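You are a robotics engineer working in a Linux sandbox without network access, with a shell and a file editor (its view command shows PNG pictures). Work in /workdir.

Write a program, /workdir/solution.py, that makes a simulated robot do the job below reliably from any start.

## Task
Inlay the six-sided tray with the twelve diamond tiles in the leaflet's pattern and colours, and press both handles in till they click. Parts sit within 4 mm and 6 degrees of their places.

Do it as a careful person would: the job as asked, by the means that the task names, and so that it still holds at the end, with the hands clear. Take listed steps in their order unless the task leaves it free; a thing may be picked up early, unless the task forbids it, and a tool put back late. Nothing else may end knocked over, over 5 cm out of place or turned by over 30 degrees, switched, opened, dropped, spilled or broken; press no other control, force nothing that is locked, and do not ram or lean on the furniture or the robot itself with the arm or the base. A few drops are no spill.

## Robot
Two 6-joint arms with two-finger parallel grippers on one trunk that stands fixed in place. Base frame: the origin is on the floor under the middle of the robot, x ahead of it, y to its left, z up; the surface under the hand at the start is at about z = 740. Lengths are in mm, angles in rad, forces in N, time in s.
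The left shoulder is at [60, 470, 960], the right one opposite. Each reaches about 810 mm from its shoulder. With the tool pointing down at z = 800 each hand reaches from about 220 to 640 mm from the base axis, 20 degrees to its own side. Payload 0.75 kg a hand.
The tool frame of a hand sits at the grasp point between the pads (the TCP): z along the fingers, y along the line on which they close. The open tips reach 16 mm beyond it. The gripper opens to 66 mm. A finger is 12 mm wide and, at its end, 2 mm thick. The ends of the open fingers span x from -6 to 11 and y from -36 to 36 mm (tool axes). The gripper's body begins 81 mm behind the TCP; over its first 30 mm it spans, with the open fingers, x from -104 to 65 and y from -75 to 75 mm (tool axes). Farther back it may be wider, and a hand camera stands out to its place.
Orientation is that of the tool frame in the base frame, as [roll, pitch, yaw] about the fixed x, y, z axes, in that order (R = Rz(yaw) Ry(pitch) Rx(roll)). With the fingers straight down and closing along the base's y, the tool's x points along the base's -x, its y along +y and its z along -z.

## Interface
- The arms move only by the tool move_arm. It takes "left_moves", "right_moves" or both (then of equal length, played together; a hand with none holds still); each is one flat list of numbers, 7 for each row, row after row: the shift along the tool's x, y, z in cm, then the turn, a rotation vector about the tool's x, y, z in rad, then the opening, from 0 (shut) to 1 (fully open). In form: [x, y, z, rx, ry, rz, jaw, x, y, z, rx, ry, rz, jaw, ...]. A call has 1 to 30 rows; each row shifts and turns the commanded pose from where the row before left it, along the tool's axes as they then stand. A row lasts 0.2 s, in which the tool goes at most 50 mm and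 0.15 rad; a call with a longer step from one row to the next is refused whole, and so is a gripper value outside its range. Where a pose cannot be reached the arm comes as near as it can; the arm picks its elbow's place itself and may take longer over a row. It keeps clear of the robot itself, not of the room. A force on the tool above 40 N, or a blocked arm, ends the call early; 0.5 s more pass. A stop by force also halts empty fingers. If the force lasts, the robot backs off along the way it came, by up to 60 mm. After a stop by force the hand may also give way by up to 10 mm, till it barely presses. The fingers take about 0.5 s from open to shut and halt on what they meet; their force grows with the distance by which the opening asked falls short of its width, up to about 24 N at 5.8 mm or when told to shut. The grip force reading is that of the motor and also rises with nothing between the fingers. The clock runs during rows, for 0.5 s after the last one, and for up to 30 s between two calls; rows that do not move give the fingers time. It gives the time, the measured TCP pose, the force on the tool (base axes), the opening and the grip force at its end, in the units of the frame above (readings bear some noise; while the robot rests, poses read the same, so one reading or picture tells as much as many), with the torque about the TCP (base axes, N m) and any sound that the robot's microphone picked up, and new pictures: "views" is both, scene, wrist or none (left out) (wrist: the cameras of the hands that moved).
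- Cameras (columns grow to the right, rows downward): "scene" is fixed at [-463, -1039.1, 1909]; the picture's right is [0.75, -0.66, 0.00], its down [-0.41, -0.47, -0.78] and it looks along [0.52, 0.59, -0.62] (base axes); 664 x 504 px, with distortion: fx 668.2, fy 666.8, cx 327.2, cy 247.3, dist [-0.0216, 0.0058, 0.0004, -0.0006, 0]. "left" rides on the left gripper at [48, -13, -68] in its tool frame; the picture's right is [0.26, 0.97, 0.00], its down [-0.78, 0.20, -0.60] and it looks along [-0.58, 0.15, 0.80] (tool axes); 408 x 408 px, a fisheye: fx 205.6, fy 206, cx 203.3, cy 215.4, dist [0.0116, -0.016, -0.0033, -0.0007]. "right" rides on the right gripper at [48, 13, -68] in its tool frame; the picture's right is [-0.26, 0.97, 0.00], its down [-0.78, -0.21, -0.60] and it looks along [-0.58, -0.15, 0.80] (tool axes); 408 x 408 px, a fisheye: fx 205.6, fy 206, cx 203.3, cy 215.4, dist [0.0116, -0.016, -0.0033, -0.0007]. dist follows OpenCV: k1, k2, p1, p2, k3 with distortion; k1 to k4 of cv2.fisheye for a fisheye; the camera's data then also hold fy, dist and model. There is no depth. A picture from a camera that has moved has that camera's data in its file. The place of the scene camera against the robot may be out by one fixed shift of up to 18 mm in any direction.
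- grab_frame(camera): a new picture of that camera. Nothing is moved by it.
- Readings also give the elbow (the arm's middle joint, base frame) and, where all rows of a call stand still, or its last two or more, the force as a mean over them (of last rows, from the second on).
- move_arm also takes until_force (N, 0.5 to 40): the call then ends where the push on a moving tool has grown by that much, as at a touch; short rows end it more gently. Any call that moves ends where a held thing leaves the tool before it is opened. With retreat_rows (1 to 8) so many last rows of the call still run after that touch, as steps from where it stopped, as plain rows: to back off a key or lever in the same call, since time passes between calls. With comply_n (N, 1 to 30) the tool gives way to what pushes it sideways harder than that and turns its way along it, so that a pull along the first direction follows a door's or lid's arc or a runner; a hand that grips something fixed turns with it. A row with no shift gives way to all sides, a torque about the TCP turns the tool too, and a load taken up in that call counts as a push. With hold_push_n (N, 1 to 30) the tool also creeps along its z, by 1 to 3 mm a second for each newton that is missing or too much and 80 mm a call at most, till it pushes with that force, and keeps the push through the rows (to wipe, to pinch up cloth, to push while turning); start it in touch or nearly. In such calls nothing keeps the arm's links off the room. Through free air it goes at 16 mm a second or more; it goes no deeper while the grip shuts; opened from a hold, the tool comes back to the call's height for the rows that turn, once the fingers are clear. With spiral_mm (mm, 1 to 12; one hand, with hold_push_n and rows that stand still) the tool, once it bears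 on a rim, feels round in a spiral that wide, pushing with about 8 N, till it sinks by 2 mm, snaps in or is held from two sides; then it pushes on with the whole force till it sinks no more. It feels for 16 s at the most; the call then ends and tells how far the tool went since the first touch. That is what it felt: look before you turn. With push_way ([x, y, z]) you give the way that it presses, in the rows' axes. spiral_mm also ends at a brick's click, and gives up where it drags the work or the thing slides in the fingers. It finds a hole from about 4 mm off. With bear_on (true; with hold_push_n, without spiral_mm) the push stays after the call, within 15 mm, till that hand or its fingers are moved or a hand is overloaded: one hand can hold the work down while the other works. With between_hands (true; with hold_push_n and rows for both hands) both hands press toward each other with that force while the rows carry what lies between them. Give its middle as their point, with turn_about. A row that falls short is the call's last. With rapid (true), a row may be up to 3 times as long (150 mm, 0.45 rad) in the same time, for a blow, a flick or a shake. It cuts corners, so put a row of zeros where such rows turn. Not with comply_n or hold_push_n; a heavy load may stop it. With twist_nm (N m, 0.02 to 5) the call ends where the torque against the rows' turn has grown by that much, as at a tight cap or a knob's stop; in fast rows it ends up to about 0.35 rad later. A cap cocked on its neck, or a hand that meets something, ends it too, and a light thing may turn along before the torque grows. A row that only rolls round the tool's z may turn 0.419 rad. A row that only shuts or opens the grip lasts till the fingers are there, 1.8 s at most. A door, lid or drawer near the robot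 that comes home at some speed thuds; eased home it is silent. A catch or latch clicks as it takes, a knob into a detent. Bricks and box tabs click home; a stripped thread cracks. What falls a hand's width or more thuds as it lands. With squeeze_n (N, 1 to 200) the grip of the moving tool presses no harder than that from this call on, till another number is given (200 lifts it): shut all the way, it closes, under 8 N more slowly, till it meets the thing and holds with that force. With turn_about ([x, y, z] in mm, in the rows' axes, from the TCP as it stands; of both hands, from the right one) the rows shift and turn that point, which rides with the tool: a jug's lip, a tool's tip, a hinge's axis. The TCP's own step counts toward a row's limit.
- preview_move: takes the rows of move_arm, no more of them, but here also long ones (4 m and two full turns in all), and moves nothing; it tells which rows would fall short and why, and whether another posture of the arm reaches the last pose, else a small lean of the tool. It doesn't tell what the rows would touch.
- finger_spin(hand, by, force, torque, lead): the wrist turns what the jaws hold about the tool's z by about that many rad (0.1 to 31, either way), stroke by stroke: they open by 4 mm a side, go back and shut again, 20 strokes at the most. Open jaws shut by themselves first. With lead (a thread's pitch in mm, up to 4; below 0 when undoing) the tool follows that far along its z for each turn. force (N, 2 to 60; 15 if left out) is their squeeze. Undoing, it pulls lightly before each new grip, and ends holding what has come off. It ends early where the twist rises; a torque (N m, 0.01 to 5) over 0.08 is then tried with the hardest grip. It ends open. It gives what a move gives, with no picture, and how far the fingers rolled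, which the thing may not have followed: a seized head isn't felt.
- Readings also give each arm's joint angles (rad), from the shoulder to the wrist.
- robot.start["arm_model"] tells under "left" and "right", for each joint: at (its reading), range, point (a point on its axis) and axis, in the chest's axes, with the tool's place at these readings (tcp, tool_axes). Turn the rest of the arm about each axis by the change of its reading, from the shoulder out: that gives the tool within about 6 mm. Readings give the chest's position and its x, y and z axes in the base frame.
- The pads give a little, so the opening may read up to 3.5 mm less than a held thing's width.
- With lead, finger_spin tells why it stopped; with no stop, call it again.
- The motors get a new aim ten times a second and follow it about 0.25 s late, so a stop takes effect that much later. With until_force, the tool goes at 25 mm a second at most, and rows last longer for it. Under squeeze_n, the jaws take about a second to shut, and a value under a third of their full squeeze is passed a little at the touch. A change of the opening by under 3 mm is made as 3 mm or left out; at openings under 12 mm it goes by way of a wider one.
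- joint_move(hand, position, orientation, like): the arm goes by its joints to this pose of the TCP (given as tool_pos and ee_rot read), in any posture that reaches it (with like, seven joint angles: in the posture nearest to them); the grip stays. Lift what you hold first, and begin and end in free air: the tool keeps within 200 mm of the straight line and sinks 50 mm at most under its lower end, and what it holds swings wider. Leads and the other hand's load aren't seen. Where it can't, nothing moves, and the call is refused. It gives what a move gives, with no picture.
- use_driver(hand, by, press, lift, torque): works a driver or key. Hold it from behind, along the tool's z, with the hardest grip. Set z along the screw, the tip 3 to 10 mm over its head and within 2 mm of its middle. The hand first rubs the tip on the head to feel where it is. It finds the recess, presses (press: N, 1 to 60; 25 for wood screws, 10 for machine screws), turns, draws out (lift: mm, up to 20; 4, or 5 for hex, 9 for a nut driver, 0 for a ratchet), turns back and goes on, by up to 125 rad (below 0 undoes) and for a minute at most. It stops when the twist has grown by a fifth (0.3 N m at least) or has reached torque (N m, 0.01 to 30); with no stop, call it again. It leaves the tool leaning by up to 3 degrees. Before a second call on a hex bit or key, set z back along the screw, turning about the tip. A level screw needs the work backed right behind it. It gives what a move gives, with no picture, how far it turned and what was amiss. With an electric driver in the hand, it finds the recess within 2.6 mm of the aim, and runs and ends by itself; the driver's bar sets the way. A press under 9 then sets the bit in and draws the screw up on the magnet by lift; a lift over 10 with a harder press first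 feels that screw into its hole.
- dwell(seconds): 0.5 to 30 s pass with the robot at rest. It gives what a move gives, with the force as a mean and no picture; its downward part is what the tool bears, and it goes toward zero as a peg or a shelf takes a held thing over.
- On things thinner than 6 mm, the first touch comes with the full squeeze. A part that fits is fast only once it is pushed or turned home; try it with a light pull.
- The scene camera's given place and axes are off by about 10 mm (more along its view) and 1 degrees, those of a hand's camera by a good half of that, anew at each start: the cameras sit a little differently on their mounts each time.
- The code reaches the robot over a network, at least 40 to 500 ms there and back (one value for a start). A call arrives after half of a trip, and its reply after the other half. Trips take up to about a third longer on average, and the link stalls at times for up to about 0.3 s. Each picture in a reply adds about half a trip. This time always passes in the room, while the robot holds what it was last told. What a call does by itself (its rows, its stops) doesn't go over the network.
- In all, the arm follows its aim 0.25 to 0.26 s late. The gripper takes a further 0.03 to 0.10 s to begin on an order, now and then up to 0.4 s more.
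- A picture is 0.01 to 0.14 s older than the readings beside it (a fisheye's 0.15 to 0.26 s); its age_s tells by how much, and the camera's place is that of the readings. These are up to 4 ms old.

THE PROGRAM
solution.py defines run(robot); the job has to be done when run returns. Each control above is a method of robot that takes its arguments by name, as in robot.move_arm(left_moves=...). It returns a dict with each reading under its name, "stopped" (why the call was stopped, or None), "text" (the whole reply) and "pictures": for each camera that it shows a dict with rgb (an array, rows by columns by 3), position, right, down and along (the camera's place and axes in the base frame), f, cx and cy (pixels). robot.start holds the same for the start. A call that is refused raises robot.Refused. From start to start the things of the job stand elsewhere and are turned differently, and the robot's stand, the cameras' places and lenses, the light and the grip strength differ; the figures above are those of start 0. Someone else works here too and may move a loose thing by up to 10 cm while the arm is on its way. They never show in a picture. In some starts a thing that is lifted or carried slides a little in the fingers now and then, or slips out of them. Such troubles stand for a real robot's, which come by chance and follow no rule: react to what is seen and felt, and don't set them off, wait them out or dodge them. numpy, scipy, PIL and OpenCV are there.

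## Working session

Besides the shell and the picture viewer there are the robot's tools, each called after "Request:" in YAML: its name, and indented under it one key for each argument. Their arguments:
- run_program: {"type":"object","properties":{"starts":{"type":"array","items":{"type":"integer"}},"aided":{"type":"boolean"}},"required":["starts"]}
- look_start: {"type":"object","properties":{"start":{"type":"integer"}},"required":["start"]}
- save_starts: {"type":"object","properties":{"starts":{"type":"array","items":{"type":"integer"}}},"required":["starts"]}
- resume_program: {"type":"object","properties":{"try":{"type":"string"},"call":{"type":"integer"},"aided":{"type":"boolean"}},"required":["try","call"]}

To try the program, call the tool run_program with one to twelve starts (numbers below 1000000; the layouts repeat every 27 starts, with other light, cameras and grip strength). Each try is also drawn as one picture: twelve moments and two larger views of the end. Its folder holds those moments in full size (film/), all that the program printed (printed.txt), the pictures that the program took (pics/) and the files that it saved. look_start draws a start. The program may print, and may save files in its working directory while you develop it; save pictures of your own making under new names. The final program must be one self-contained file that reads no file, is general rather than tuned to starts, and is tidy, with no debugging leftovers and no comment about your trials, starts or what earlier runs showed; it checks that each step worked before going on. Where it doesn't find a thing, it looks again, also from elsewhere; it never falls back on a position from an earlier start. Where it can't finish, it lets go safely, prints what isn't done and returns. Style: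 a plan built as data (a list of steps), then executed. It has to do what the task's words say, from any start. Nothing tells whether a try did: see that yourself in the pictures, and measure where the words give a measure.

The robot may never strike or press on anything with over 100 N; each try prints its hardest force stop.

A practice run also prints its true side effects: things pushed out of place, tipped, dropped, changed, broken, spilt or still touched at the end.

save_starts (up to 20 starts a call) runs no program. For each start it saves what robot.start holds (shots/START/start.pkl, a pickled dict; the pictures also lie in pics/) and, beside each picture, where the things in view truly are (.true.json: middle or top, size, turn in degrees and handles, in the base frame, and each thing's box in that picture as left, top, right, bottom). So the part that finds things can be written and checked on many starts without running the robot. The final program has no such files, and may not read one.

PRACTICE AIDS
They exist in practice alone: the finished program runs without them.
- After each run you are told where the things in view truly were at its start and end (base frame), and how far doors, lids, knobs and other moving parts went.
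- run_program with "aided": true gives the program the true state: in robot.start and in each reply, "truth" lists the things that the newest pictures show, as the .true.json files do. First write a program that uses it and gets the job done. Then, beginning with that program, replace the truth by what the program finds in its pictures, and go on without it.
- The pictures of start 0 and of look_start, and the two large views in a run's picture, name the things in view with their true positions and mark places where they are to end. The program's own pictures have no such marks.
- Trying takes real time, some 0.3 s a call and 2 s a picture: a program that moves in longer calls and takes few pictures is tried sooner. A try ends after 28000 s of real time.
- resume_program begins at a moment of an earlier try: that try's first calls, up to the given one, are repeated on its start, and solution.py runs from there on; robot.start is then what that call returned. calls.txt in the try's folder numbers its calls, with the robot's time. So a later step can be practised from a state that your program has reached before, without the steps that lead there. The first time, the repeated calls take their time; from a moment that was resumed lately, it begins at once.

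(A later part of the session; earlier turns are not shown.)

```bash
cd /workdir && grep -E 'PECK|TRUTH|pick|Trouble|STOP|SOUND' runs/021*/log.txt | cut -c1-200; grep -E ' grip ' runs/021*/log.txt | head -8 | cut -c1-200
```

```text
121  > pick  <0.58 brass(612.3,-306.6,798.5 y90.1 t1.6) R w12/24 c0.00 tool-tilt61 ->(498.2,-100.2,815.2 y180.0 t0.0)>
147  < pick  = True 
179 PECK 0 29 hover [ 0.2 -1.2  3.4] pressed [-0.3 -0.9  0.7] contactfit [-0.7 -0.1  0. ] 79 118 
179 TRUTH [('brass han', [715.0, 317.0, 747.0], -10.0, 91), ('brass han', [499.0, -100.0, 801.0], 93.0, 7), ('six-sided', [495.0, 25.0, 765.0], -90.0, 0)]
189 PECK 1 31 hover [-1.6 -1.8  1.2] pressed [-1.  -1.4  2.1] contactfit [-1.1  0.5  0.4] 69 116 
198 PECK 2 33 hover [1.  2.2 3.8] pressed [1.8 2.7 1.8] contactfit [ 1.5  4.1 -0.3] 67 117 
207 PECK 3 35 hover [ 1.4 -0.1  2.3] pressed [1.7 0.4 1.5] contactfit [ 1.5  2.4 -0. ] 72 116 
217 PECK 4 37 hover [-0.3  2.5  2.2] pressed [0.4 2.8 2.1] contactfit [-0.4  4.9 -0.4] 69 117 
226 PECK 5 39 hover [ 1.6 -1.6  2.6] pressed [ 3.  -0.5  3.9] contactfit [ 2.  -0.1 -0. ] 26 118 
235 PECK 6 41 hover [ 0.7 -0.1  2.4] pressed [1.4 0.9 1.7] contactfit [0.7 2.7 0.1] 70 116 
244 PECK 7 43 hover [ 0.9 -1.7  2. ] pressed [ 1.4 -1.3  2.3] contactfit [-0.   1.6  0.1] 56 113 
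254 PECK 8 45 hover [1.1 0.1 1.7] pressed [2.  0.5 1.8] contactfit [1.5 2.5 0.3] 68 117 
263 PECK 9 47 hover [ 1.2 -0.9  3.5] pressed [ 2.3 -0.4  4.1] contactfit [ 1.   0.2 -0.7] 26 118 
263 TRUTH [('brass han', [715.0, 317.0, 747.0], -10.0, 91), ('brass han', [502.0, -100.0, 803.0], 91.0, 6), ('six-sided', [495.0, 25.0, 765.0], -90.0, 0)]
273 PECK 10 49 hover [-1.4 -0.2  2.4] pressed [-0.9  0.7  1. ] contactfit [-1.   1.4  0.1] 67 120 
282 PECK 11 51 hover [ 1.4 -0.3  2.9] pressed [1.7 0.7 1.6] contactfit [1.2 2.5 0. ] 73 117 
292 PECK 12 53 hover [-0.9  0.6  1.4] pressed [-0.4  1.2  1.4] contactfit [-1.   1.9  0.1] 72 116 
301 PECK 13 55 hover [3.8 0.3 2.2] pressed [3.8 0.8 1.8] contactfit [3.  2.5 0. ] 68 116 
311 PECK 14 57 hover [0.2 0.5 1. ] pressed [0.3 1.  1. ] contactfit [0.2 1.4 0.3] 75 117 
320 PECK 15 59 hover [ 2.3 -0.5  5.7] pressed [ 1.  -0.   0.7] contactfit [0.6 0.5 0.1] 76 116 
330 PECK 16 61 hover [-0.1 -0.1  3.9] pressed [-1.8 -0.6 -3.6] contactfit [-0.9 -1.2 -0.1] 40 135 IN
339 PECK 17 63 hover [-1.5 -0.1  2.6] pressed [-1.4  0.1  1.2] contactfit [-2.   1.2  0. ] 70 117 
348 PECK 18 65 hover [-0.1  0.9  1.7] pressed [0.5 1.1 1.5] contactfit [-0.1  2.5  0. ] 71 116 
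348 TRUTH [('brass han', [715.0, 317.0, 747.0], -10.0, 91), ('brass han', [499.0, -98.0, 802.0], 92.0, 7), ('six-sided', [495.0, 25.0, 765.0], -90.0, 0)]
358 PECK 19 67 hover [ 0.9 -0.6  2.6] pressed [-0.2 -0.1  0.3] contactfit [-0.6  0.4  0.1] 81 116 
368 PECK 20 69 hover [ 1.3 -0.8  2.2] pressed [ 2.2 -0.   1.5] contactfit [ 1.7  0.8 -0.1] 78 114 
377 PECK 21 71 hover [ 1.9 -1.2  2.2] pressed [ 1.9 -1.2  1.8] contactfit [0.7 0.5 0. ] 74 115 
387 PECK 22 73 hover [-0.9  0.4  1.5] pressed [-0.9  0.4  1.5] contactfit [-1.6  1.2 -0.3] 80 116 
396 PECK 23 75 hover [0.2 1.6 2.9] pressed [1.4 2.7 1.8] contactfit [0.6 4.4 0.1] 77 117 
406 PECK 24 77 hover [-0.4  0.4  3. ] pressed [-1.2  0.8  0.4] contactfit [-1.4  0.6  0.1] 83 117 
415 PECK 25 79 hover [ 1.7 -0.7  1.4] pressed [2.7 0.1 1.4] contactfit [2.3 1.8 0.1] 67 115 
163  grip view26 shift(tool) [-0.   0.4  0.4] turn [ 1.  -0.1  0.8] [(87, 118)] w 11.6
167  grip view27 shift(tool) [ 0.   0.1 -0.7] turn [ 1.4  0.9 -0.1] [(88, 116)] w 11.6
172  grip view28 shift(tool) [-0.   0.   0.2] turn [-0.8 -0.3  0. ] [(75, 115)] w 11.6
182  grip view30 shift(tool) [-0.   0.  -0.1] turn [ 0.8  0.1 -0.5] [(76, 116)] w 11.9
192  grip view32 shift(tool) [-0.  -0.   0.4] turn [ 0.1 -0.2  0.1] [(79, 116)] w 11.9
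201  grip view34 shift(tool) [ 0.1 -0.1  0.3] turn [-0.9 -0.2  0.2] [(73, 116)] w 11.9
210  grip view36 shift(tool) [ 0.   0.1 -0.6] turn [ 0.4  0.4 -0.2] [(77, 116)] w 11.9
220  grip view38 shift(tool) [-0.  -0.  -0.1] turn [ 0.2 -0.   0.1] [(73, 116)] w 11.9
```

```bash
cd /workdir && ls && wc -l src/*.py && cat build.sh && cat solution.py | head -150
```

```text
__pycache__
an1.py
an2.py
an3.py
an4.py
an5.py
an6.py
an7.py
an8.py
build.sh
collect.py
core.py
core_old.py
data.py
dbg.py
dev.py
exp_handle.py
fake.py
lib.py
mont.py
pics
plot.py
runs
rv.py
shots
show.py
solution.py
src
start0
t1.py
t10.py
t11.py
t12.py
t13.py
t14.py
t2.py
t3.py
t4.py
t5.py
t6.py
t7.py
t8.py
t9.py
tr.py
tr2.py
v
vw.py
z.py
zoom.py
  115 src/a_geom.py
   55 src/b_kin.py
  312 src/c_shapes.py
  230 src/d_vision.py
  271 src/e_arm.py
  244 src/f_find.py
  270 src/g_bench.py
  109 src/h_plan.py
  105 src/i_job.py
 1711 total
#!/bin/sh
cd /workdir; cat src/*.py > core.py
import sys; sys.path.insert(0,'/workdir')
from dev import *
def body(robot):
    j=Job(robot); j.get_ready(); j.survey(); rng=np.random.default_rng(0)
    for side in (-1,):
        hs=[t for t in j.things if isinstance(t,Handle) and t.home is None]
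        carry=j.fetch(hs,raised(j.rig.tray@lug_pose(side),10)); arm,h=carry.arm,carry.thing
        seat=twin_near(lug_pose(side),inv(j.rig.tray)@carry.goal)
        s=np.sign(carry.grip.T[0,0]); tip=np.array([s*HOLE_X,0,-PEG_DEPTH]); hole=apply(seat,[s*HOLE_X,0,-COLLAR_DEPTH])
        def aim(d): return j.rig.tray@pose(hole+d,seat[:3,:3]@rot_y(s*6*DEG))@pose(-tip)@arm.grip
        def off(): return apply(inv(j.rig.tray)@arm.tool()@inv(arm.grip),tip)-hole
        j.travel(arm,raised(carry.goal@carry.grip.T,35))
        for height in (16,8):
            j.look(arm); arm.go(aim([0,0,height]),10)
        for k in range(26):
            d=np.r_[rng.uniform(-1.3,1.3,2),0]
            arm.go(aim(d+[0,0,9]),10); v=j.look(arm); arm.go(aim(d+[0,0,5.5]),5); arm.go(aim(d+[0,0,2.5]),5)
            a=off(); arm.press(2); b=off(); v=arm.look()
            T=arm.tool()@inv(arm.grip); r=apply(T,tip)-T[:3,3]; row=np.array([0,0,1,r[1],-r[0],0])
            f=h.fit(v,raised(T,-b[2]),spread((4,1,3),(6,6,3),arm.tool())+np.outer(row,row)/0.1**2,(5,3,2,2))
            c=apply(inv(j.rig.tray)@f.T,tip)-hole
            log('PECK',k,v.n,'hover',a.round(1),'pressed',b.round(1),'contactfit',c.round(1),f.met,f.sought,'IN' if b[2]<-2.5 else '')
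            if k%9==0: truth(j)
run=wrapped(body)
```

```bash
cd /workdir && cat src/a_geom.py src/c_shapes.py src/e_arm.py
```

```text
"""Inlay the six-sided tray with twelve diamond tiles and press both handles in."""
import itertools
import math
from collections import namedtuple

import cv2
import numpy as np
from scipy.spatial.transform import Rotation

# ---------------------------------------------------------------- poses

HANDS = ("left", "right")
SIDE = {"left": 1.0, "right": -1.0}
UP = np.array([0.0, 0.0, 1.0])
DEG = math.pi / 180


def unit(v):
    v = np.asarray(v, float)
    return v / (np.linalg.norm(v, axis=-1, keepdims=True) + 1e-12)


def rot(v):
    return cv2.Rodrigues(np.array(v, float))[0]


def rotvec(R):
    return Rotation.from_matrix(R).as_rotvec()


def rot_x(a):
    c, s = math.cos(a), math.sin(a)
    return np.array([[1, 0, 0], [0, c, -s], [0, s, c]])


def rot_y(a):
    c, s = math.cos(a), math.sin(a)
    return np.array([[c, 0, s], [0, 1, 0], [-s, 0, c]])


def rot_z(a):
    c, s = math.cos(a), math.sin(a)
    return np.array([[c, -s, 0], [s, c, 0], [0, 0, 1]])


def pose(p=(0, 0, 0), R=None):
    T = np.eye(4)
    T[:3, 3] = p
    if R is not None:
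        T[:3, :3] = R
    return T


def flat_pose(x, y, z, yaw):
    return pose((x, y, z), rot_z(yaw))


def inv(T):
    return pose(-T[:3, :3].T @ T[:3, 3], T[:3, :3].T)


def apply(T, points):
    return np.asarray(points, float) @ T[:3, :3].T + T[:3, 3]


def shifted(T, d):
    return pose(T[:3, 3] + d, T[:3, :3])


def raised(T, height):
    return shifted(T, height * UP)


def nudged(T, d):
    """T shifted by d[:3] and turned about its own origin by d[3:], both in base axes."""
    return pose(T[:3, 3] + d[:3], rot(d[3:]) @ T[:3, :3])


def offset(T, T0):
    """The nudge that takes T0 to T."""
    return np.r_[T[:3, 3] - T0[:3, 3], rotvec(T[:3, :3] @ T0[:3, :3].T)]


def apart(T, T0):
    """The distance (mm) and the angle (degrees) between two poses."""
    d = offset(T, T0)
    return np.linalg.norm(d[:3]), np.linalg.norm(d[3:]) / DEG


def twins(T):
    """A tile or a handle is the same after half a turn: both poses that this one stands for."""
    return np.array([T, T @ np.diag([-1.0, -1, 1, 1])])


def twin_near(T, T0):
    return max(twins(T), key=lambda twin: twin[:3, 0] @ T0[:3, 0])


def carried(poses, points):
    """The same points carried by each of many poses."""
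    return points @ poses[:, :3, :3].transpose(0, 2, 1) + poses[:, None, :3, 3]


def yaw_of(T):
    return math.atan2(T[1, 0], T[0, 0])


def wrap(a, period=2 * math.pi):
    return (a + period / 2) % period - period / 2


def tool_axes(heading, lean):
    """Fingers down, leant so that they point along the heading, closing across it."""
    return rot_z(heading) @ rot_y(math.pi - lean)


# ---------------------------------------------------------------- the things' shapes

TABLE_TOP, BOARD_TOP, BOARD_HALF = 740.0, 755.0, (175.0, 430.0)
TRAY_ON_BOARD = 20.0                        # the tray's middle lies this far beyond the board's
RIM_OUT, RIM_IN, RIM_TOP, FLOOR = 112.5, 97.7, 20.0, 8.0
LUG_HALF, LUG_OUT, LUG_TOP = 54.0, 136.8, 20.2
HOLE_X, HOLE_Y, HOLE_RADIUS = 36.0, 124.75, 3.25
TILE_LONG, TILE_SHORT, TILE_THICK = 47.8, 27.6, 12.0      # half diagonals
TILE_WIDTH = 2 * TILE_LONG * TILE_SHORT / math.hypot(TILE_LONG, TILE_SHORT)
TILE_CORNERS = np.array([[TILE_LONG, 0], [0, TILE_SHORT], [-TILE_LONG, 0], [0, -TILE_SHORT]])


def hexagon(apothem):
    a = np.arange(6) * 60 * DEG
    return np.c_[np.cos(a), np.sin(a)] * apothem / math.cos(30 * DEG)


def rectangle(x0, x1, y0, y1):
    (x0, x1), (y0, y1) = sorted((x0, x1)), sorted((y0, y1))
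    return np.array([[x0, y0], [x1, y0], [x1, y1], [x0, y1]], float)


def at_height(outline, z):
    return np.c_[outline, np.full(len(outline), z)]


def side_normals(outline):
    """Outward normals of a counter-clockwise outline."""
    d = unit(np.roll(outline, -1, 0) - outline)
    return np.c_[d[:, 1], -d[:, 0]]


def prism(outline, z0, z1):
    """A convex solid as planes (n, c): inside is where n.x + c < 0."""
    n = side_normals(outline)
    return np.vstack([np.c_[n, np.zeros(len(n)), -(n * outline).sum(1)], [0, 0, 1, -z1], [0, 0, -1, z0]])


def placed(solid, T):
    return solid @ inv(T)


def blocked(eye, points, solids):
    """Which points a solid hides from the eye."""
    hidden = np.zeros(len(points), bool)
    ray = points - eye
    end = 1 - 0.7 / np.linalg.norm(ray, axis=1)
    for solid in solids:
        start, rate = solid[:, :3] @ eye + solid[:, 3], ray @ solid[:, :3].T
        t = -start / np.where(np.abs(rate) < 1e-9, 1e-9, rate)
        enter = np.where(rate < 0, t, 0).max(1)
        hidden |= enter < np.minimum(np.where(rate >= 0, t, 1).min(1), end)
    return hidden


# A row of an edge table: point, direction, way out of its face, outward normal of the wall
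# it belongs to, whether that wall has to show (1), be hidden (-1) or either (0), the sign of
# the step in brightness on the way out (0: any), and the number of the edge.
POINT, ALONG, OUT, WALL, FACING, STEP, EDGE = slice(0, 3), slice(3, 6), slice(6, 9), slice(9, 12), 12, 13, 14


def edge(a, b, out, wall=(0, 0, 0), facing=0, step=0, spacing=3.0, trim=2.5):
    a, b = np.asarray(a, float), np.asarray(b, float)
    length = np.linalg.norm(b - a)
    t = np.linspace(trim, length - trim, max(2, int(length / spacing)))
    rest = np.r_[unit(b - a), out, wall, facing, step, 0]
    return np.c_[a + t[:, None] * unit(b - a), np.tile(rest, (len(t), 1))]


def edge_table(edges):
    for number, rows in enumerate(edges):
        rows[:, EDGE] = number
    return np.vstack(edges)


def outline_sides(outline, z):
    corners = at_height(outline, z)
    return zip(corners, np.roll(corners, -1, 0), at_height(side_normals(outline), 0))


def moved_edges(edges, T):
    out = edges.copy()
    out[:, POINT] = apply(T, edges[:, POINT])
    for part in (ALONG, OUT, WALL):
        out[:, part] = edges[:, part] @ T[:3, :3].T
    return out


def tray_edges():
    edges = []
    drop = (RIM_TOP - FLOOR) * UP
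    outer = [side for side in outline_sides(hexagon(RIM_OUT), RIM_TOP) if abs(side[2][1]) < 0.9]
    for s in (1, -1):
        lug = rectangle(-LUG_HALF, LUG_HALF, s * RIM_OUT, s * LUG_OUT)
        outer += [side for side in outline_sides(lug, LUG_TOP) if side[2][1] * s > -0.5]
        for x in (-HOLE_X, HOLE_X):
            a = np.arange(8) * 45 * DEG
            ring = np.c_[np.cos(a), np.sin(a), 0 * a]
            edges.append(np.c_[[x, s * HOLE_Y, LUG_TOP] + HOLE_RADIUS * ring, np.cross(UP, ring), ring,
                               np.tile([0, 0, 0, 0, 1, 0], (8, 1))])
    for a, b, n in outer:
        edges += [edge(a, b, n, n, -1, 1), edge(a, b, n, n, 1, -1)]
    for a, b, n in outline_sides(hexagon(RIM_IN), RIM_TOP):
        edges += [edge(a, b, -n, -n, 1, -1), edge(a - drop, b - drop, -n, -n, 1, 1)]
    return edge_table(edges)


def tray_solids():
    outer, inner = hexagon(RIM_OUT), hexagon(RIM_IN)
    walls = [np.array([inner[k - 1], outer[k - 1], outer[k], inner[k]]) for k in range(6)]
    lugs = [rectangle(-LUG_HALF, LUG_HALF, s * RIM_OUT, s * LUG_OUT) for s in (1, -1)]
    return [prism(wall, 0, RIM_TOP) for wall in walls + lugs]


TRAY_EDGES, TRAY_SOLIDS = tray_edges(), tray_solids()
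TILE_EDGES = edge_table([edge(a, b, n, n, trim=4) for a, b, n in outline_sides(TILE_CORNERS, 0)])
TILE_SOLID = prism(TILE_CORNERS, -TILE_THICK, 0)          # a tile's frame lies in its top face

# A handle's frame lies in the middle of its bar, x along the bar, the pegs pointing to -z.
BAR_HALF, BAR_RADIUS, POST_RADIUS, COLLAR_RADIUS, PEG_RADIUS = 51.7, 5.65, 4.0, 6.9, 2.9
COLLAR_TOP, COLLAR_DEPTH, PEG_DEPTH = 24.3, 30.0, 39.1


def turned_part(origin, axis, profile):
    """Rings of points on a convex turned part; the profile lists distances along the axis, and radii."""
    a = np.arange(24) * 15 * DEG
    ring = np.outer(np.cos(a), [0, 1, 0]) + np.outer(np.sin(a), np.cross(axis, [0, 1, 0]))
    return np.vstack([np.add(origin, np.multiply(axis, distance)) + radius * ring for distance, radius in profile])


def handle_parts():
    """The bar, then the posts, the collars and the pegs."""
    half = [(BAR_HALF, BAR_RADIUS - 1.5), (BAR_HALF - 1.5, BAR_RADIUS)]
    legs = [[(0, POST_RADIUS), (COLLAR_TOP, POST_RADIUS)],
            [(COLLAR_TOP, POST_RADIUS), (COLLAR_DEPTH - 2, COLLAR_RADIUS), (COLLAR_DEPTH, COLLAR_RADIUS)],
            [(COLLAR_DEPTH, PEG_RADIUS), (PEG_DEPTH - 1, PEG_RADIUS), (PEG_DEPTH, PEG_RADIUS - 0.8)]]
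    return [turned_part((0, 0, 0), (1, 0, 0), half + [(-x, radius) for x, radius in half])] + [
        turned_part((x, 0, 0), -UP, profile) for profile in legs for x in (-HOLE_X, HOLE_X)]


HANDLE_PARTS, FIRST_PEG = handle_parts(), 5
PEG_TIPS = np.array([[-HOLE_X, 0, -PEG_DEPTH], [HOLE_X, 0, -PEG_DEPTH]])


def handle_edges(eye):
    """The outline of a handle as seen from this place in its frame."""
    ahead = unit(-15 * UP - eye)
    across = np.linalg.svd(ahead[None])[2][1:].T

    def flattened(points):
        return (points - eye) @ across * (np.linalg.norm(eye) / np.maximum((points - eye) @ ahead, 5))[:, None]
    edges, outlines = [], []
    for number, part in enumerate(HANDLE_PARTS):
        corners = part[cv2.convexHull(flattened(part).astype(np.float32), returnPoints=False)[:, 0]]
        sides = np.roll(corners, -1, 0) - corners
        ends = np.cumsum(np.linalg.norm(sides, axis=1))
        at = np.arange(0.5, ends[-1], 1.5 if number else 2.5)
        k = np.searchsorted(ends, at)
        points = corners[k] + sides[k] - unit(sides[k]) * (ends[k] - at)[:, None]
        out = unit(np.cross(sides[k], points - eye))
        out *= np.sign(((points - part.mean(0)) * out).sum(1))[:, None]
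        edges.append(np.c_[points, unit(sides[k]), out, np.zeros((len(k), 6))])
        outlines.append(prism(flattened(corners), -9, 9))
    edges = edge_table(edges)
    beyond = np.c_[flattened(edges[:, POINT] + edges[:, OUT]), np.tile([0, 1], (len(edges), 1))]
    return edges[np.all([((beyond @ outline.T).max(1) > 0.5) | (edges[:, EDGE] == number)
                         for number, outline in enumerate(outlines)], 0)]


# The hand, in tool axes. The frame's x is put through the middle of the fingertips.
TIP, TIP_HALF, JAW_OPEN = 16.0, 5.2, 66.0
FINGER_END = np.array([[5.2, 0, 16], [-5.2, 0, 16], [-5.2, 1.5, 16], [11.5, 23, -24], [-19.5, 23, -24],
                       [11.5, 3.5, -24], [-19.5, 4, -24]])
FINGER_ROOT = np.array([[11.5, 23, -22], [-19.5, 23, -24], [11.5, 3.5, -24], [-19.5, 4, -24], [17, 32, -27],
                        [-20, 36, -30], [19, 36, -45], [20, 12, -45], [-38, 9, -75], [-38, 45, -75],
                        [22, 9, -75], [22, 42, -70]])


def finger_edges(width):
    """The outline of both fingertips as the hand's camera sees it."""
    edges = []
    for s in (1, -1):
        near, far = np.array([TIP_HALF, s * (width / 2 + 0.1), TIP]), np.array([-TIP_HALF, s * width / 2, TIP - 0.3])
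        edges += [edge(near, far, UP, step=1, spacing=0.8, trim=2),
                  edge(far, far + [-14.24, 4 * s, -40], [0, -s, 0], step=1, spacing=2),
                  edge(near, near + [3.3, 12.47 * s, -22], [1, s / 2, 0], step=1, spacing=1.5)]
    return edge_table(edges)


def both_fingers(points, width):
    return [(points + [0, width / 2, 0]) * [1, s, 1] for s in (1, -1)]


def hull_points(corners, count):
    """Points along the lines between all the corners of a convex part."""
    a, b = np.triu_indices(len(corners), 1)
    return np.unique(np.linspace(corners[a], corners[b], count).reshape(-1, 3).round(1), axis=0)


def box_points(xs, ys, zs, count=7):
    points = np.array(list(itertools.product(*(np.linspace(*ends, count) for ends in (xs, ys, zs)))))
    return points[((points == points.min(0)) | (points == points.max(0))).sum(1) > 0]


FINGER_POINTS = hull_points(FINGER_END, 13)
TIP_POINTS = FINGER_POINTS[FINGER_POINTS[:, 2] > TIP - 10]
SHANK_POINTS = np.vstack([FINGER_POINTS[FINGER_POINTS[:, 2] <= TIP - 10][::2], hull_points(FINGER_ROOT, 3)])
BODY_POINTS = np.vstack([box_points((-40, 28), (-76, 76), (-105, -76), 5), box_points((-108, -30), (-40, 40), (-160, -81), 4),
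                         box_points((25, 62), (-35, 35), (-105, -55), 3), box_points((-50, 50), (-50, 50), (-240, -111), 4)])


def hand_parts(width):
    """The hand's points part by part, each with the room it needs beside and below it."""
    return [(np.vstack(both_fingers(TIP_POINTS, width)), 2, -0.6),
            (np.vstack(both_fingers(SHANK_POINTS, width)), 3, 2.0), (BODY_POINTS, 8, 3.0)]


# A slot of the pattern is named by its bearing from the tray's middle: the outer ones lie
# in the tray's corners, the inner ones make a star between them.
OUTER_RADIUS, INNER_RADIUS, TILE_LEVEL = 84.5, 48.8, FLOOR + TILE_THICK
SLOTS = (60, -60, 180, 0, 120, -120, 30, -30, 90, -90, 150, -150)          # in the leaflet's order
COLOURS, LIES = ("blue", "green", "cream"), (30, 90, 150)


def is_outer(slot):
    return slot % 60 == 0


def lie_of(slot):
    """The direction of the slot's long diagonal; the tiles that lie one way share a colour."""
    return (slot + 90 * is_outer(slot)) % 180


def slot_pose(slot, outward=0.0):
    radius = (OUTER_RADIUS if is_outer(slot) else INNER_RADIUS) + outward
    return flat_pose(radius * math.cos(slot * DEG), radius * math.sin(slot * DEG), TILE_LEVEL, lie_of(slot) * DEG)


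def lug_pose(side):
    """The place of a handle that is pressed home."""
    return pose((0, side * HOLE_Y, LUG_TOP + COLLAR_DEPTH))


# The leaflet's frame lies on the table under its middle, x away from the reader.
LEAFLET_HALF, LEAFLET_FOOT, LEAFLET_RIDGE, LEAFLET_TOP = 210.0, 96.5, 38.3, 265.0
DRAWINGS = [(69.7, -126.2, 0.37, 0.38), (77.7, 25.1, 0.39, 0.47)]      # middle and scales, up the sheet and across


def leaflet_faces(T):
    return [apply(T, [(foot, -LEAFLET_HALF, 0), (foot, LEAFLET_HALF, 0), (LEAFLET_RIDGE, LEAFLET_HALF, LEAFLET_TOP),
                      (LEAFLET_RIDGE, -LEAFLET_HALF, LEAFLET_TOP)]) for foot in (-LEAFLET_FOOT, LEAFLET_FOOT)]


def drawn(points):
    """Where the leaflet's two drawings of the finished tray show these points of it."""
    slope = unit([LEAFLET_FOOT + LEAFLET_RIDGE, 0, LEAFLET_TOP])
    return np.vstack([np.outer(up + up_scale * points[:, 0], slope) + np.outer(across + scale * points[:, 1], [0, 1, 0])
                      for up, across, up_scale, scale in DRAWINGS]) - [LEAFLET_FOOT, 0, 0]


def fixture_faces(board, tray):
    """The upper faces of the board with its cleats and handle blocks, and of the tray."""
    on_board = [at_height(rectangle(-BOARD_HALF[0], BOARD_HALF[0], -BOARD_HALF[1], BOARD_HALF[1]), 0)]
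    on_tray, outer, inner = [at_height(hexagon(RIM_OUT), FLOOR)], hexagon(RIM_OUT), hexagon(RIM_IN)
    for k in range(6):
        foot = LUG_OUT if k % 3 == 1 else RIM_OUT
        on_tray += [at_height(np.array([inner[k - 1], outer[k - 1], outer[k], inner[k]]), RIM_TOP),
                    at_height(rectangle(foot, foot + 13, -36, 36), 12) @ rot_z((30 + 60 * k) * DEG).T]
    for s in (1, -1):
        on_tray.append(at_height(rectangle(-LUG_HALF, LUG_HALF, s * RIM_OUT, s * LUG_OUT), LUG_TOP))
< truncated lines 387-402 >
...nd((outline - low)[:, ::-1]).astype(np.int32), 1)
                a, b, c = np.linalg.lstsq(np.c_[outline - low, np.ones(len(face))], face[:, 2], rcond=None)[0]
                rows, cols = np.indices(mask.shape)
                patch = self.layers[0][low[0]:high[0], low[1]:high[1]]
                np.maximum(patch, mask * np.minimum(a * rows + b * cols + c, face[:, 2].max()), out=patch)

    def height(self, points, room=0):
        """The greatest height within this distance of each point."""
        if room not in self.layers:
            self.layers[room] = cv2.dilate(self.layers[0], np.ones((2 * room + 1, 2 * room + 1), np.uint8))
        cells = np.clip(np.round(points[..., :2] - self.CORNER).astype(int), 0, self.SIZE - 1)
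        return self.layers[room][cells[..., 0], cells[..., 1]]

    def clearance(self, poses, parts):
        """For each pose, how far the parts that it carries could sink before one lacks its room."""
        gaps = []
        for points, beside, below in parts:
            points = carried(poses, points)
            gaps.append((points[..., 2] - self.height(points, beside)).min(1) - below)
        return np.min(gaps, 0)

    def rested(self, poses, points, radii=0.0):
        """The poses let down, or lifted, till the points that they carry just touch."""
        points, poses = carried(poses, points), poses.copy()
        poses[:, 2, 3] -= (points[..., 2] - radii - self.height(points)).min(1)
        return poses

# ---------------------------------------------------------------- driving the arms

JOINT_SIGN = {"left": np.array([-1, 1, 1, -1, 1, -1]), "right": np.ones(6)}
CAMERA_MOUNT = {"left": pose((43.5, -12.65, -68.0), rot((-0.5448, -0.4189, 1.2639))),
                "right": pose((43.5, 12.6, -67.5), rot((-0.4491, -0.5835, 1.7592)))}
# A joint rests off its command by its sag under load, and trails it by its friction.
JOINT_SAG = np.array([0, 22, 9, 0, 1.5, 0]) / 1000
JOINT_TRAIL = np.array([4.5, 12, 6, 2, 2.5, 4]) / 1000
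JOINT_SLACK = np.array([0.6, 0.8, 1.2, 1.5, 1.5, 3.0]) / 1000       # misses too small to chase
LAG_DOUBT = np.r_[np.array([2, 10, 8, 2, 3, 2]) / 1000, 0.4 * JOINT_TRAIL]      # of the sag and of the trail
SCATTER = np.r_[[0.5] * 3, [0.005] * 3]                             # each move ends so far off its command

# The errors of an arm's readings: of its joints, of the hand on the wrist, of the shoulder's
# place, and a remainder at the hand that holds only near the present posture.
JOINTS, HAND, BASE, LOCAL = (slice(k, k + 6) for k in range(0, 24, 6))
ERROR_SIZE = np.r_[np.array([1.5, 0.8, 0.8, 3, 2, 2]) * DEG, [1.5] * 3, [0.6 * DEG] * 3,
                   [4] * 3, [1.2 * DEG] * 3, [0.9] * 3, [0.3 * DEG] * 3]
FINGERTIP_OFFSET = np.array([3.8, 0, -0.5, 0, 0, 0])


class Trouble(Exception):
    """A step did not work out."""


class Arm:
    """One arm, steered by its joints so that their friction can be allowed for."""

    def __init__(self, rig, hand, first):
        self.rig, self.hand, self.side = rig, hand, SIDE[hand]
        self.part = slice(first, first + len(ERROR_SIZE))
        self.mount, self.tint = CAMERA_MOUNT[hand], None
        self.lag, self.lag_doubt, self.way = np.r_[JOINT_SAG, JOINT_TRAIL], np.diag(LAG_DOUBT ** 2), np.zeros(6)
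        self.load, self.grip = None, None           # what the hand holds, and how
        self.jaw, self.q = JAW_OPEN, self.read_joints()
        self.lose_track()

    def reading(self, name):
        return self.rig.now[f"{self.hand}_{name}"]

    def read_joints(self):
        """The joint readings, sharpened by the reading of the tool's pose."""
        q = np.array(self.reading("joint angles"))[[0, 1, 3, 4, 5, 6]] * JOINT_SIGN[self.hand]
        read = pose(self.reading("tool_pos"), Rotation.from_euler("xyz", self.reading("ee_rot")).as_matrix())
        scale = 1 / np.r_[[0.25] * 3, [0.0007] * 3]
        J = jacobian(self.hand, q) * scale[:, None]
        return q + np.linalg.solve(J.T @ J + np.eye(6) / 0.0005 ** 2, J.T @ (offset(read, forward(self.hand, q)) * scale))

    def note_readings(self):
        q = self.read_joints()
        self.rig.fade(slice(self.part.start + LOCAL.start, self.part.stop), ERROR_SIZE[LOCAL],
                      math.exp(-np.linalg.norm(q - self.q) / 0.6))
        self.q = q

    def errors(self):
        """The joints' errors, and those of the base and the hand as transforms."""
        x, at = self.rig.state[self.part], pose(shoulder(self.hand))
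        return x[JOINTS], nudged(at, x[BASE]) @ inv(at), nudged(np.eye(4), x[HAND] + x[LOCAL] + FINGERTIP_OFFSET)

    def tool(self, q=None):
        """Where the hand truly is at these joint readings."""
        joints, base, hand = self.errors()
        return base @ forward(self.hand, (self.q if q is None else q) + joints) @ hand

    def solver(self):
        """A function that gives the joint readings at which the hand truly has a pose."""
        joints, base, hand = self.errors()
        base, hand = inv(base), inv(hand)
        return lambda T: inverse(self.hand, base @ T @ hand) - joints

    def error_effect(self, point):
        """The nudge about a point that each of the arm's errors gives to what the hand carries."""
        def about(centre, axes):
            return np.block([[axes, np.cross(axes.T, point - centre).T], [np.zeros((3, 3)), axes]])
        T = self.tool()
        at_hand = about(T[:3, 3], T[:3, :3])
        return np.hstack([jacobian(self.hand, self.q, point), at_hand, about(shoulder(self.hand), np.eye(3)), at_hand])

    def lose_track(self):
        """After a call that moved the commanded pose by itself, it can only be guessed."""
        self.lag[:6], self.lag_doubt[:6], self.lag_doubt[:, :6] = JOINT_SAG, 0, 0
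        self.lag_doubt[:6, :6] = np.diag(4 * LAG_DOUBT[:6] ** 2)
        self.command, self.synced = forward(self.hand, self.q - JOINT_SAG), False

    def sync(self, q):
        """Goes to a posture in free air by a call that makes the commanded pose known."""
        self.lose_track()
        self.command = forward(self.hand, q - JOINT_SAG)
        self.rig.call("joint_move", hand=self.hand, position=self.command[:3, 3].tolist(),
                      orientation=Rotation.from_matrix(self.command[:3, :3]).as_euler("xyz").tolist(),
                      like=np.insert((q - JOINT_SAG) * JOINT_SIGN[self.hand], 2, 0).tolist())
        self.synced = True

    def path_between(self, origin, goal, pace):
        """Postures, one a row, that ease the hand to the goal with its height changing evenly."""
        start, end = forward(self.hand, origin), forward(self.hand, goal)
        length = max(np.linalg.norm(end[:3, 3] - start[:3, 3]), 330 * np.abs(goal - origin).max())
        count, path = math.ceil(1.5 * length / pace) + 1, []
        for t in np.arange(1, count + 1) / count:
            t = t * t * (3 - 2 * t)
            q = origin + t * (goal - origin)
            T = forward(self.hand, q)
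            T[2, 3] = start[2, 3] + t * (end[2, 3] - start[2, 3])
            level = inverse(self.hand, T)
            path.append(level if np.abs(level - q).max() < 0.35 else q)
        return path

    def rows_to(self, end):
        """The rows that take the commanded pose to this one, in the steps that the robot accepts."""
        shift, turn = apart(end, self.command)
        rows, count = [], math.ceil(max(shift / 48, turn * DEG / 0.145, 1))
        for left in range(count, 0, -1):
            step = inv(self.command) @ end
            shift, turn = (step[:3, 3] / left).round(1), (rotvec(step[:3, :3]) / left).round(4)
            rows.append([*(shift / 10), *turn, self.jaw / JAW_OPEN])
            self.command = self.command @ pose(shift, rot(turn))
        return rows

    def rows_along(self, path):
        """The rows that lead the joints through these postures, each pushed by its lag."""
        rows, last, self.way = [], self.q.copy(), np.zeros(6)
        for q in path:
            turning = np.abs(q - last) > JOINT_SLACK
            self.way[turning] = np.sign(q - last)[turning]
            last[turning] = q[turning]
            rows += self.rows_to(forward(self.hand, q - self.lag[:6] + self.way * self.lag[6:]))
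        return rows

    def still_row(self):
        return [0, 0, 0, 0, 0, 0, self.jaw / JAW_OPEN]

    def learn_lag(self, moved):
        """Takes up how far off their commands the joints just driven came to rest."""
        self.lag_doubt += np.diag(LAG_DOUBT ** 2 * min(0.01 + moved, 1.0) * np.repeat([1, 0.3], 6))
        miss, driven = self.q - inverse(self.hand, self.command), self.way != 0
        scatter = np.linalg.solve(jacobian(self.hand, self.q), np.diag(SCATTER))
        noise = scatter @ scatter.T
        noise = (noise + np.diag(0.3 * noise.diagonal() + 1e-6))[driven][:, driven]
        H = np.c_[np.eye(6), -np.diag(self.way)][driven]
        if np.isfinite(miss).all():
            gain = self.lag_doubt @ H.T @ np.linalg.inv(H @ self.lag_doubt @ H.T + noise)
            self.lag += gain @ (miss[driven] - H @ self.lag)
            self.lag_doubt -= gain @ H @ self.lag_doubt
            self.lag[6:] = np.clip(self.lag[6:], 0.3 * JOINT_TRAIL, 1.8 * JOINT_TRAIL)

    def go(self, T, pace=30.0, free=True):
        """Moves the hand to a true pose, and tells by what nudge it still misses it."""
        self.rig.move({self: T}, pace, free)
        return offset(T, self.tool())

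    def press(self, force, rows=3, **options):
        """Lets the hand creep straight down till it bears on something with this force."""
        way = forward(self.hand, self.solver()(raised(self.tool(), -5)))[:3, 3] - forward(self.hand, self.q)[:3, 3]
        reply = self.rig.call("move_arm", **{f"{self.hand}_moves": self.still_row() * rows}, hold_push_n=force,
                              push_way=(unit(way) @ self.command[:3, :3]).round(3).tolist(), **options)
        self.lose_track()
        return reply

    def set_jaw(self, width, **options):
        self.jaw = float(np.clip(width, 0, JAW_OPEN))
        self.rig.play({self: [self.still_row()] * 2}, **options)
        return self.reading("width")

    def look(self):
        """A new picture from the hand's camera, without the parts that the hand takes up."""
        reply = self.rig.play({self: [self.still_row()]}, views="wrist")
        view = View(reply["pictures"].get(self.hand) or self.rig.robot.grab_frame(camera=self.hand)["pictures"][self.hand])
        view.arm, view.q, view.width = self, self.q.copy(), self.reading("width")
        self.frame(view)
        return view

    def frame(self, view):
        """Gives a view its pose by what is now known of the arm."""
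        view.T = self.tool(view.q) @ self.mount
        self.frame_mask(view)

    def frame_mask(self, view):
        view.usable = view.lit.copy()
        view.usable[345:] = 0
        for part in both_fingers(FINGER_END, view.width) + both_fingers(FINGER_ROOT, view.width):
            view.cover(part, self.mount)


class Rig:
    """The robot, with a running estimate of its errors and of the tray's place (x, y, yaw)."""

    def __init__(self, robot):
        self.robot, self.now = robot, robot.start
        sizes = np.r_[np.zeros(3), ERROR_SIZE, ERROR_SIZE]
        self.state, self.doubt = np.zeros(len(sizes)), np.diag(sizes ** 2)
        self.arms = [Arm(self, hand, 3 + k * len(ERROR_SIZE)) for k, hand in enumerate(HANDS)]

    def fade(self, part, sizes, keep):
        self.state[part] *= keep
        self.doubt[part, :] *= keep
        self.doubt[:, part] *= keep
        self.doubt[part, part] += np.diag((1 - keep ** 2) * sizes ** 2)

    def call(self, name, **arguments):
        try:
            self.now = getattr(self.robot, name)(**arguments)
        except self.robot.Refused as refusal:
            raise Trouble(f"a move was refused: {refusal}")
        for arm in self.arms:
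            arm.note_readings()
        return self.now

    def play(self, rows, **options):
        """Plays rows, for one arm or both; a stop leaves the commanded poses unknown."""
        count = max(len(r) for r in rows.values())
        for first in range(0, count, 30):
            moves = {f"{arm.hand}_moves": np.ravel((r + [arm.still_row()] * count)[first:min(first + 30, count)]).tolist()
                     for arm, r in rows.items()}
            reply = self.call("move_arm", **moves, **options)
            if reply["stopped"]:
                for arm in rows:
                    arm.lose_track()
                raise Trouble(f"a move was stopped: {reply['stopped']}")
        return reply

    def move(self, targets, pace=30.0, free=True):
        """Moves hands to true poses, or postures. Lags are learnt only from free moves."""
        rows, moved = {}, {}
        for arm, target in targets.items():
            goal = arm.solver()(target) if target.ndim == 2 else target
            if joint_room(goal) < -0.01:
                raise Trouble(f"a pose is beyond the {arm.hand} arm's reach")
            moved[arm] = np.linalg.norm(goal - arm.q)
            rows[arm] = arm.rows_along(arm.path_between(arm.q, goal, pace)) + [arm.still_row()]
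        self.play(rows)
        for arm in targets if free else ():
            arm.learn_lag(moved[arm])

    @property
    def tray(self):
        x, y, yaw = self.state[:3]
        return flat_pose(x, y, BOARD_TOP, yaw)

    def unsettle_tray(self, shift, turn):
        self.doubt[:3, :3] += np.diag(np.array([shift, shift, turn * DEG]) ** 2)

    def sighting(self, view):
        """How the tray's pose as a view gives it follows from the state, and how doubtful it is."""
        J = np.zeros((6, len(self.state)))
        J[[0, 1, 5], [0, 1, 2]] = 1
        J[:, view.arm.part] = -view.arm.error_effect(self.tray[:3, 3])
        return J, J @ self.doubt @ J.T + np.linalg.inv(spread(0.15, 0.05))

    def learn_from(self, view, fit):
        """Takes up a fit of the tray that was made with the doubt that sighting gave."""
        J, doubt = self.sighting(view)
        gain = self.doubt @ J.T @ np.linalg.inv(doubt)
        self.state += gain @ offset(fit.T, self.tray)
        self.doubt -= gain @ (doubt - np.linalg.inv(fit.info)) @ gain.T
        view.arm.frame(view)

    def learn_level(self, view, fit, level):
        """Takes up a fit of a thing if its height and tilt suit this pose of one that lies flat."""
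        J = np.zeros((3, len(self.state)))
        J[:, view.arm.part] = -view.arm.error_effect(fit.T[:3, 3])[2:5]
        miss = offset(fit.T, level)[2:5]
        doubt = J @ self.doubt @ J.T + (np.linalg.inv(fit.info) + np.linalg.inv(spread(0.5, 0.3)))[2:5, 2:5]
        if miss @ np.linalg.solve(doubt, miss) > 16:
            return False
        gain, seen = self.doubt @ J.T @ np.linalg.inv(doubt), inv(view.T) @ fit.T
        self.state += gain @ miss
        self.doubt -= gain @ doubt @ gain.T
        view.arm.frame(view)
        fit.T = view.T @ seen
        return True
```

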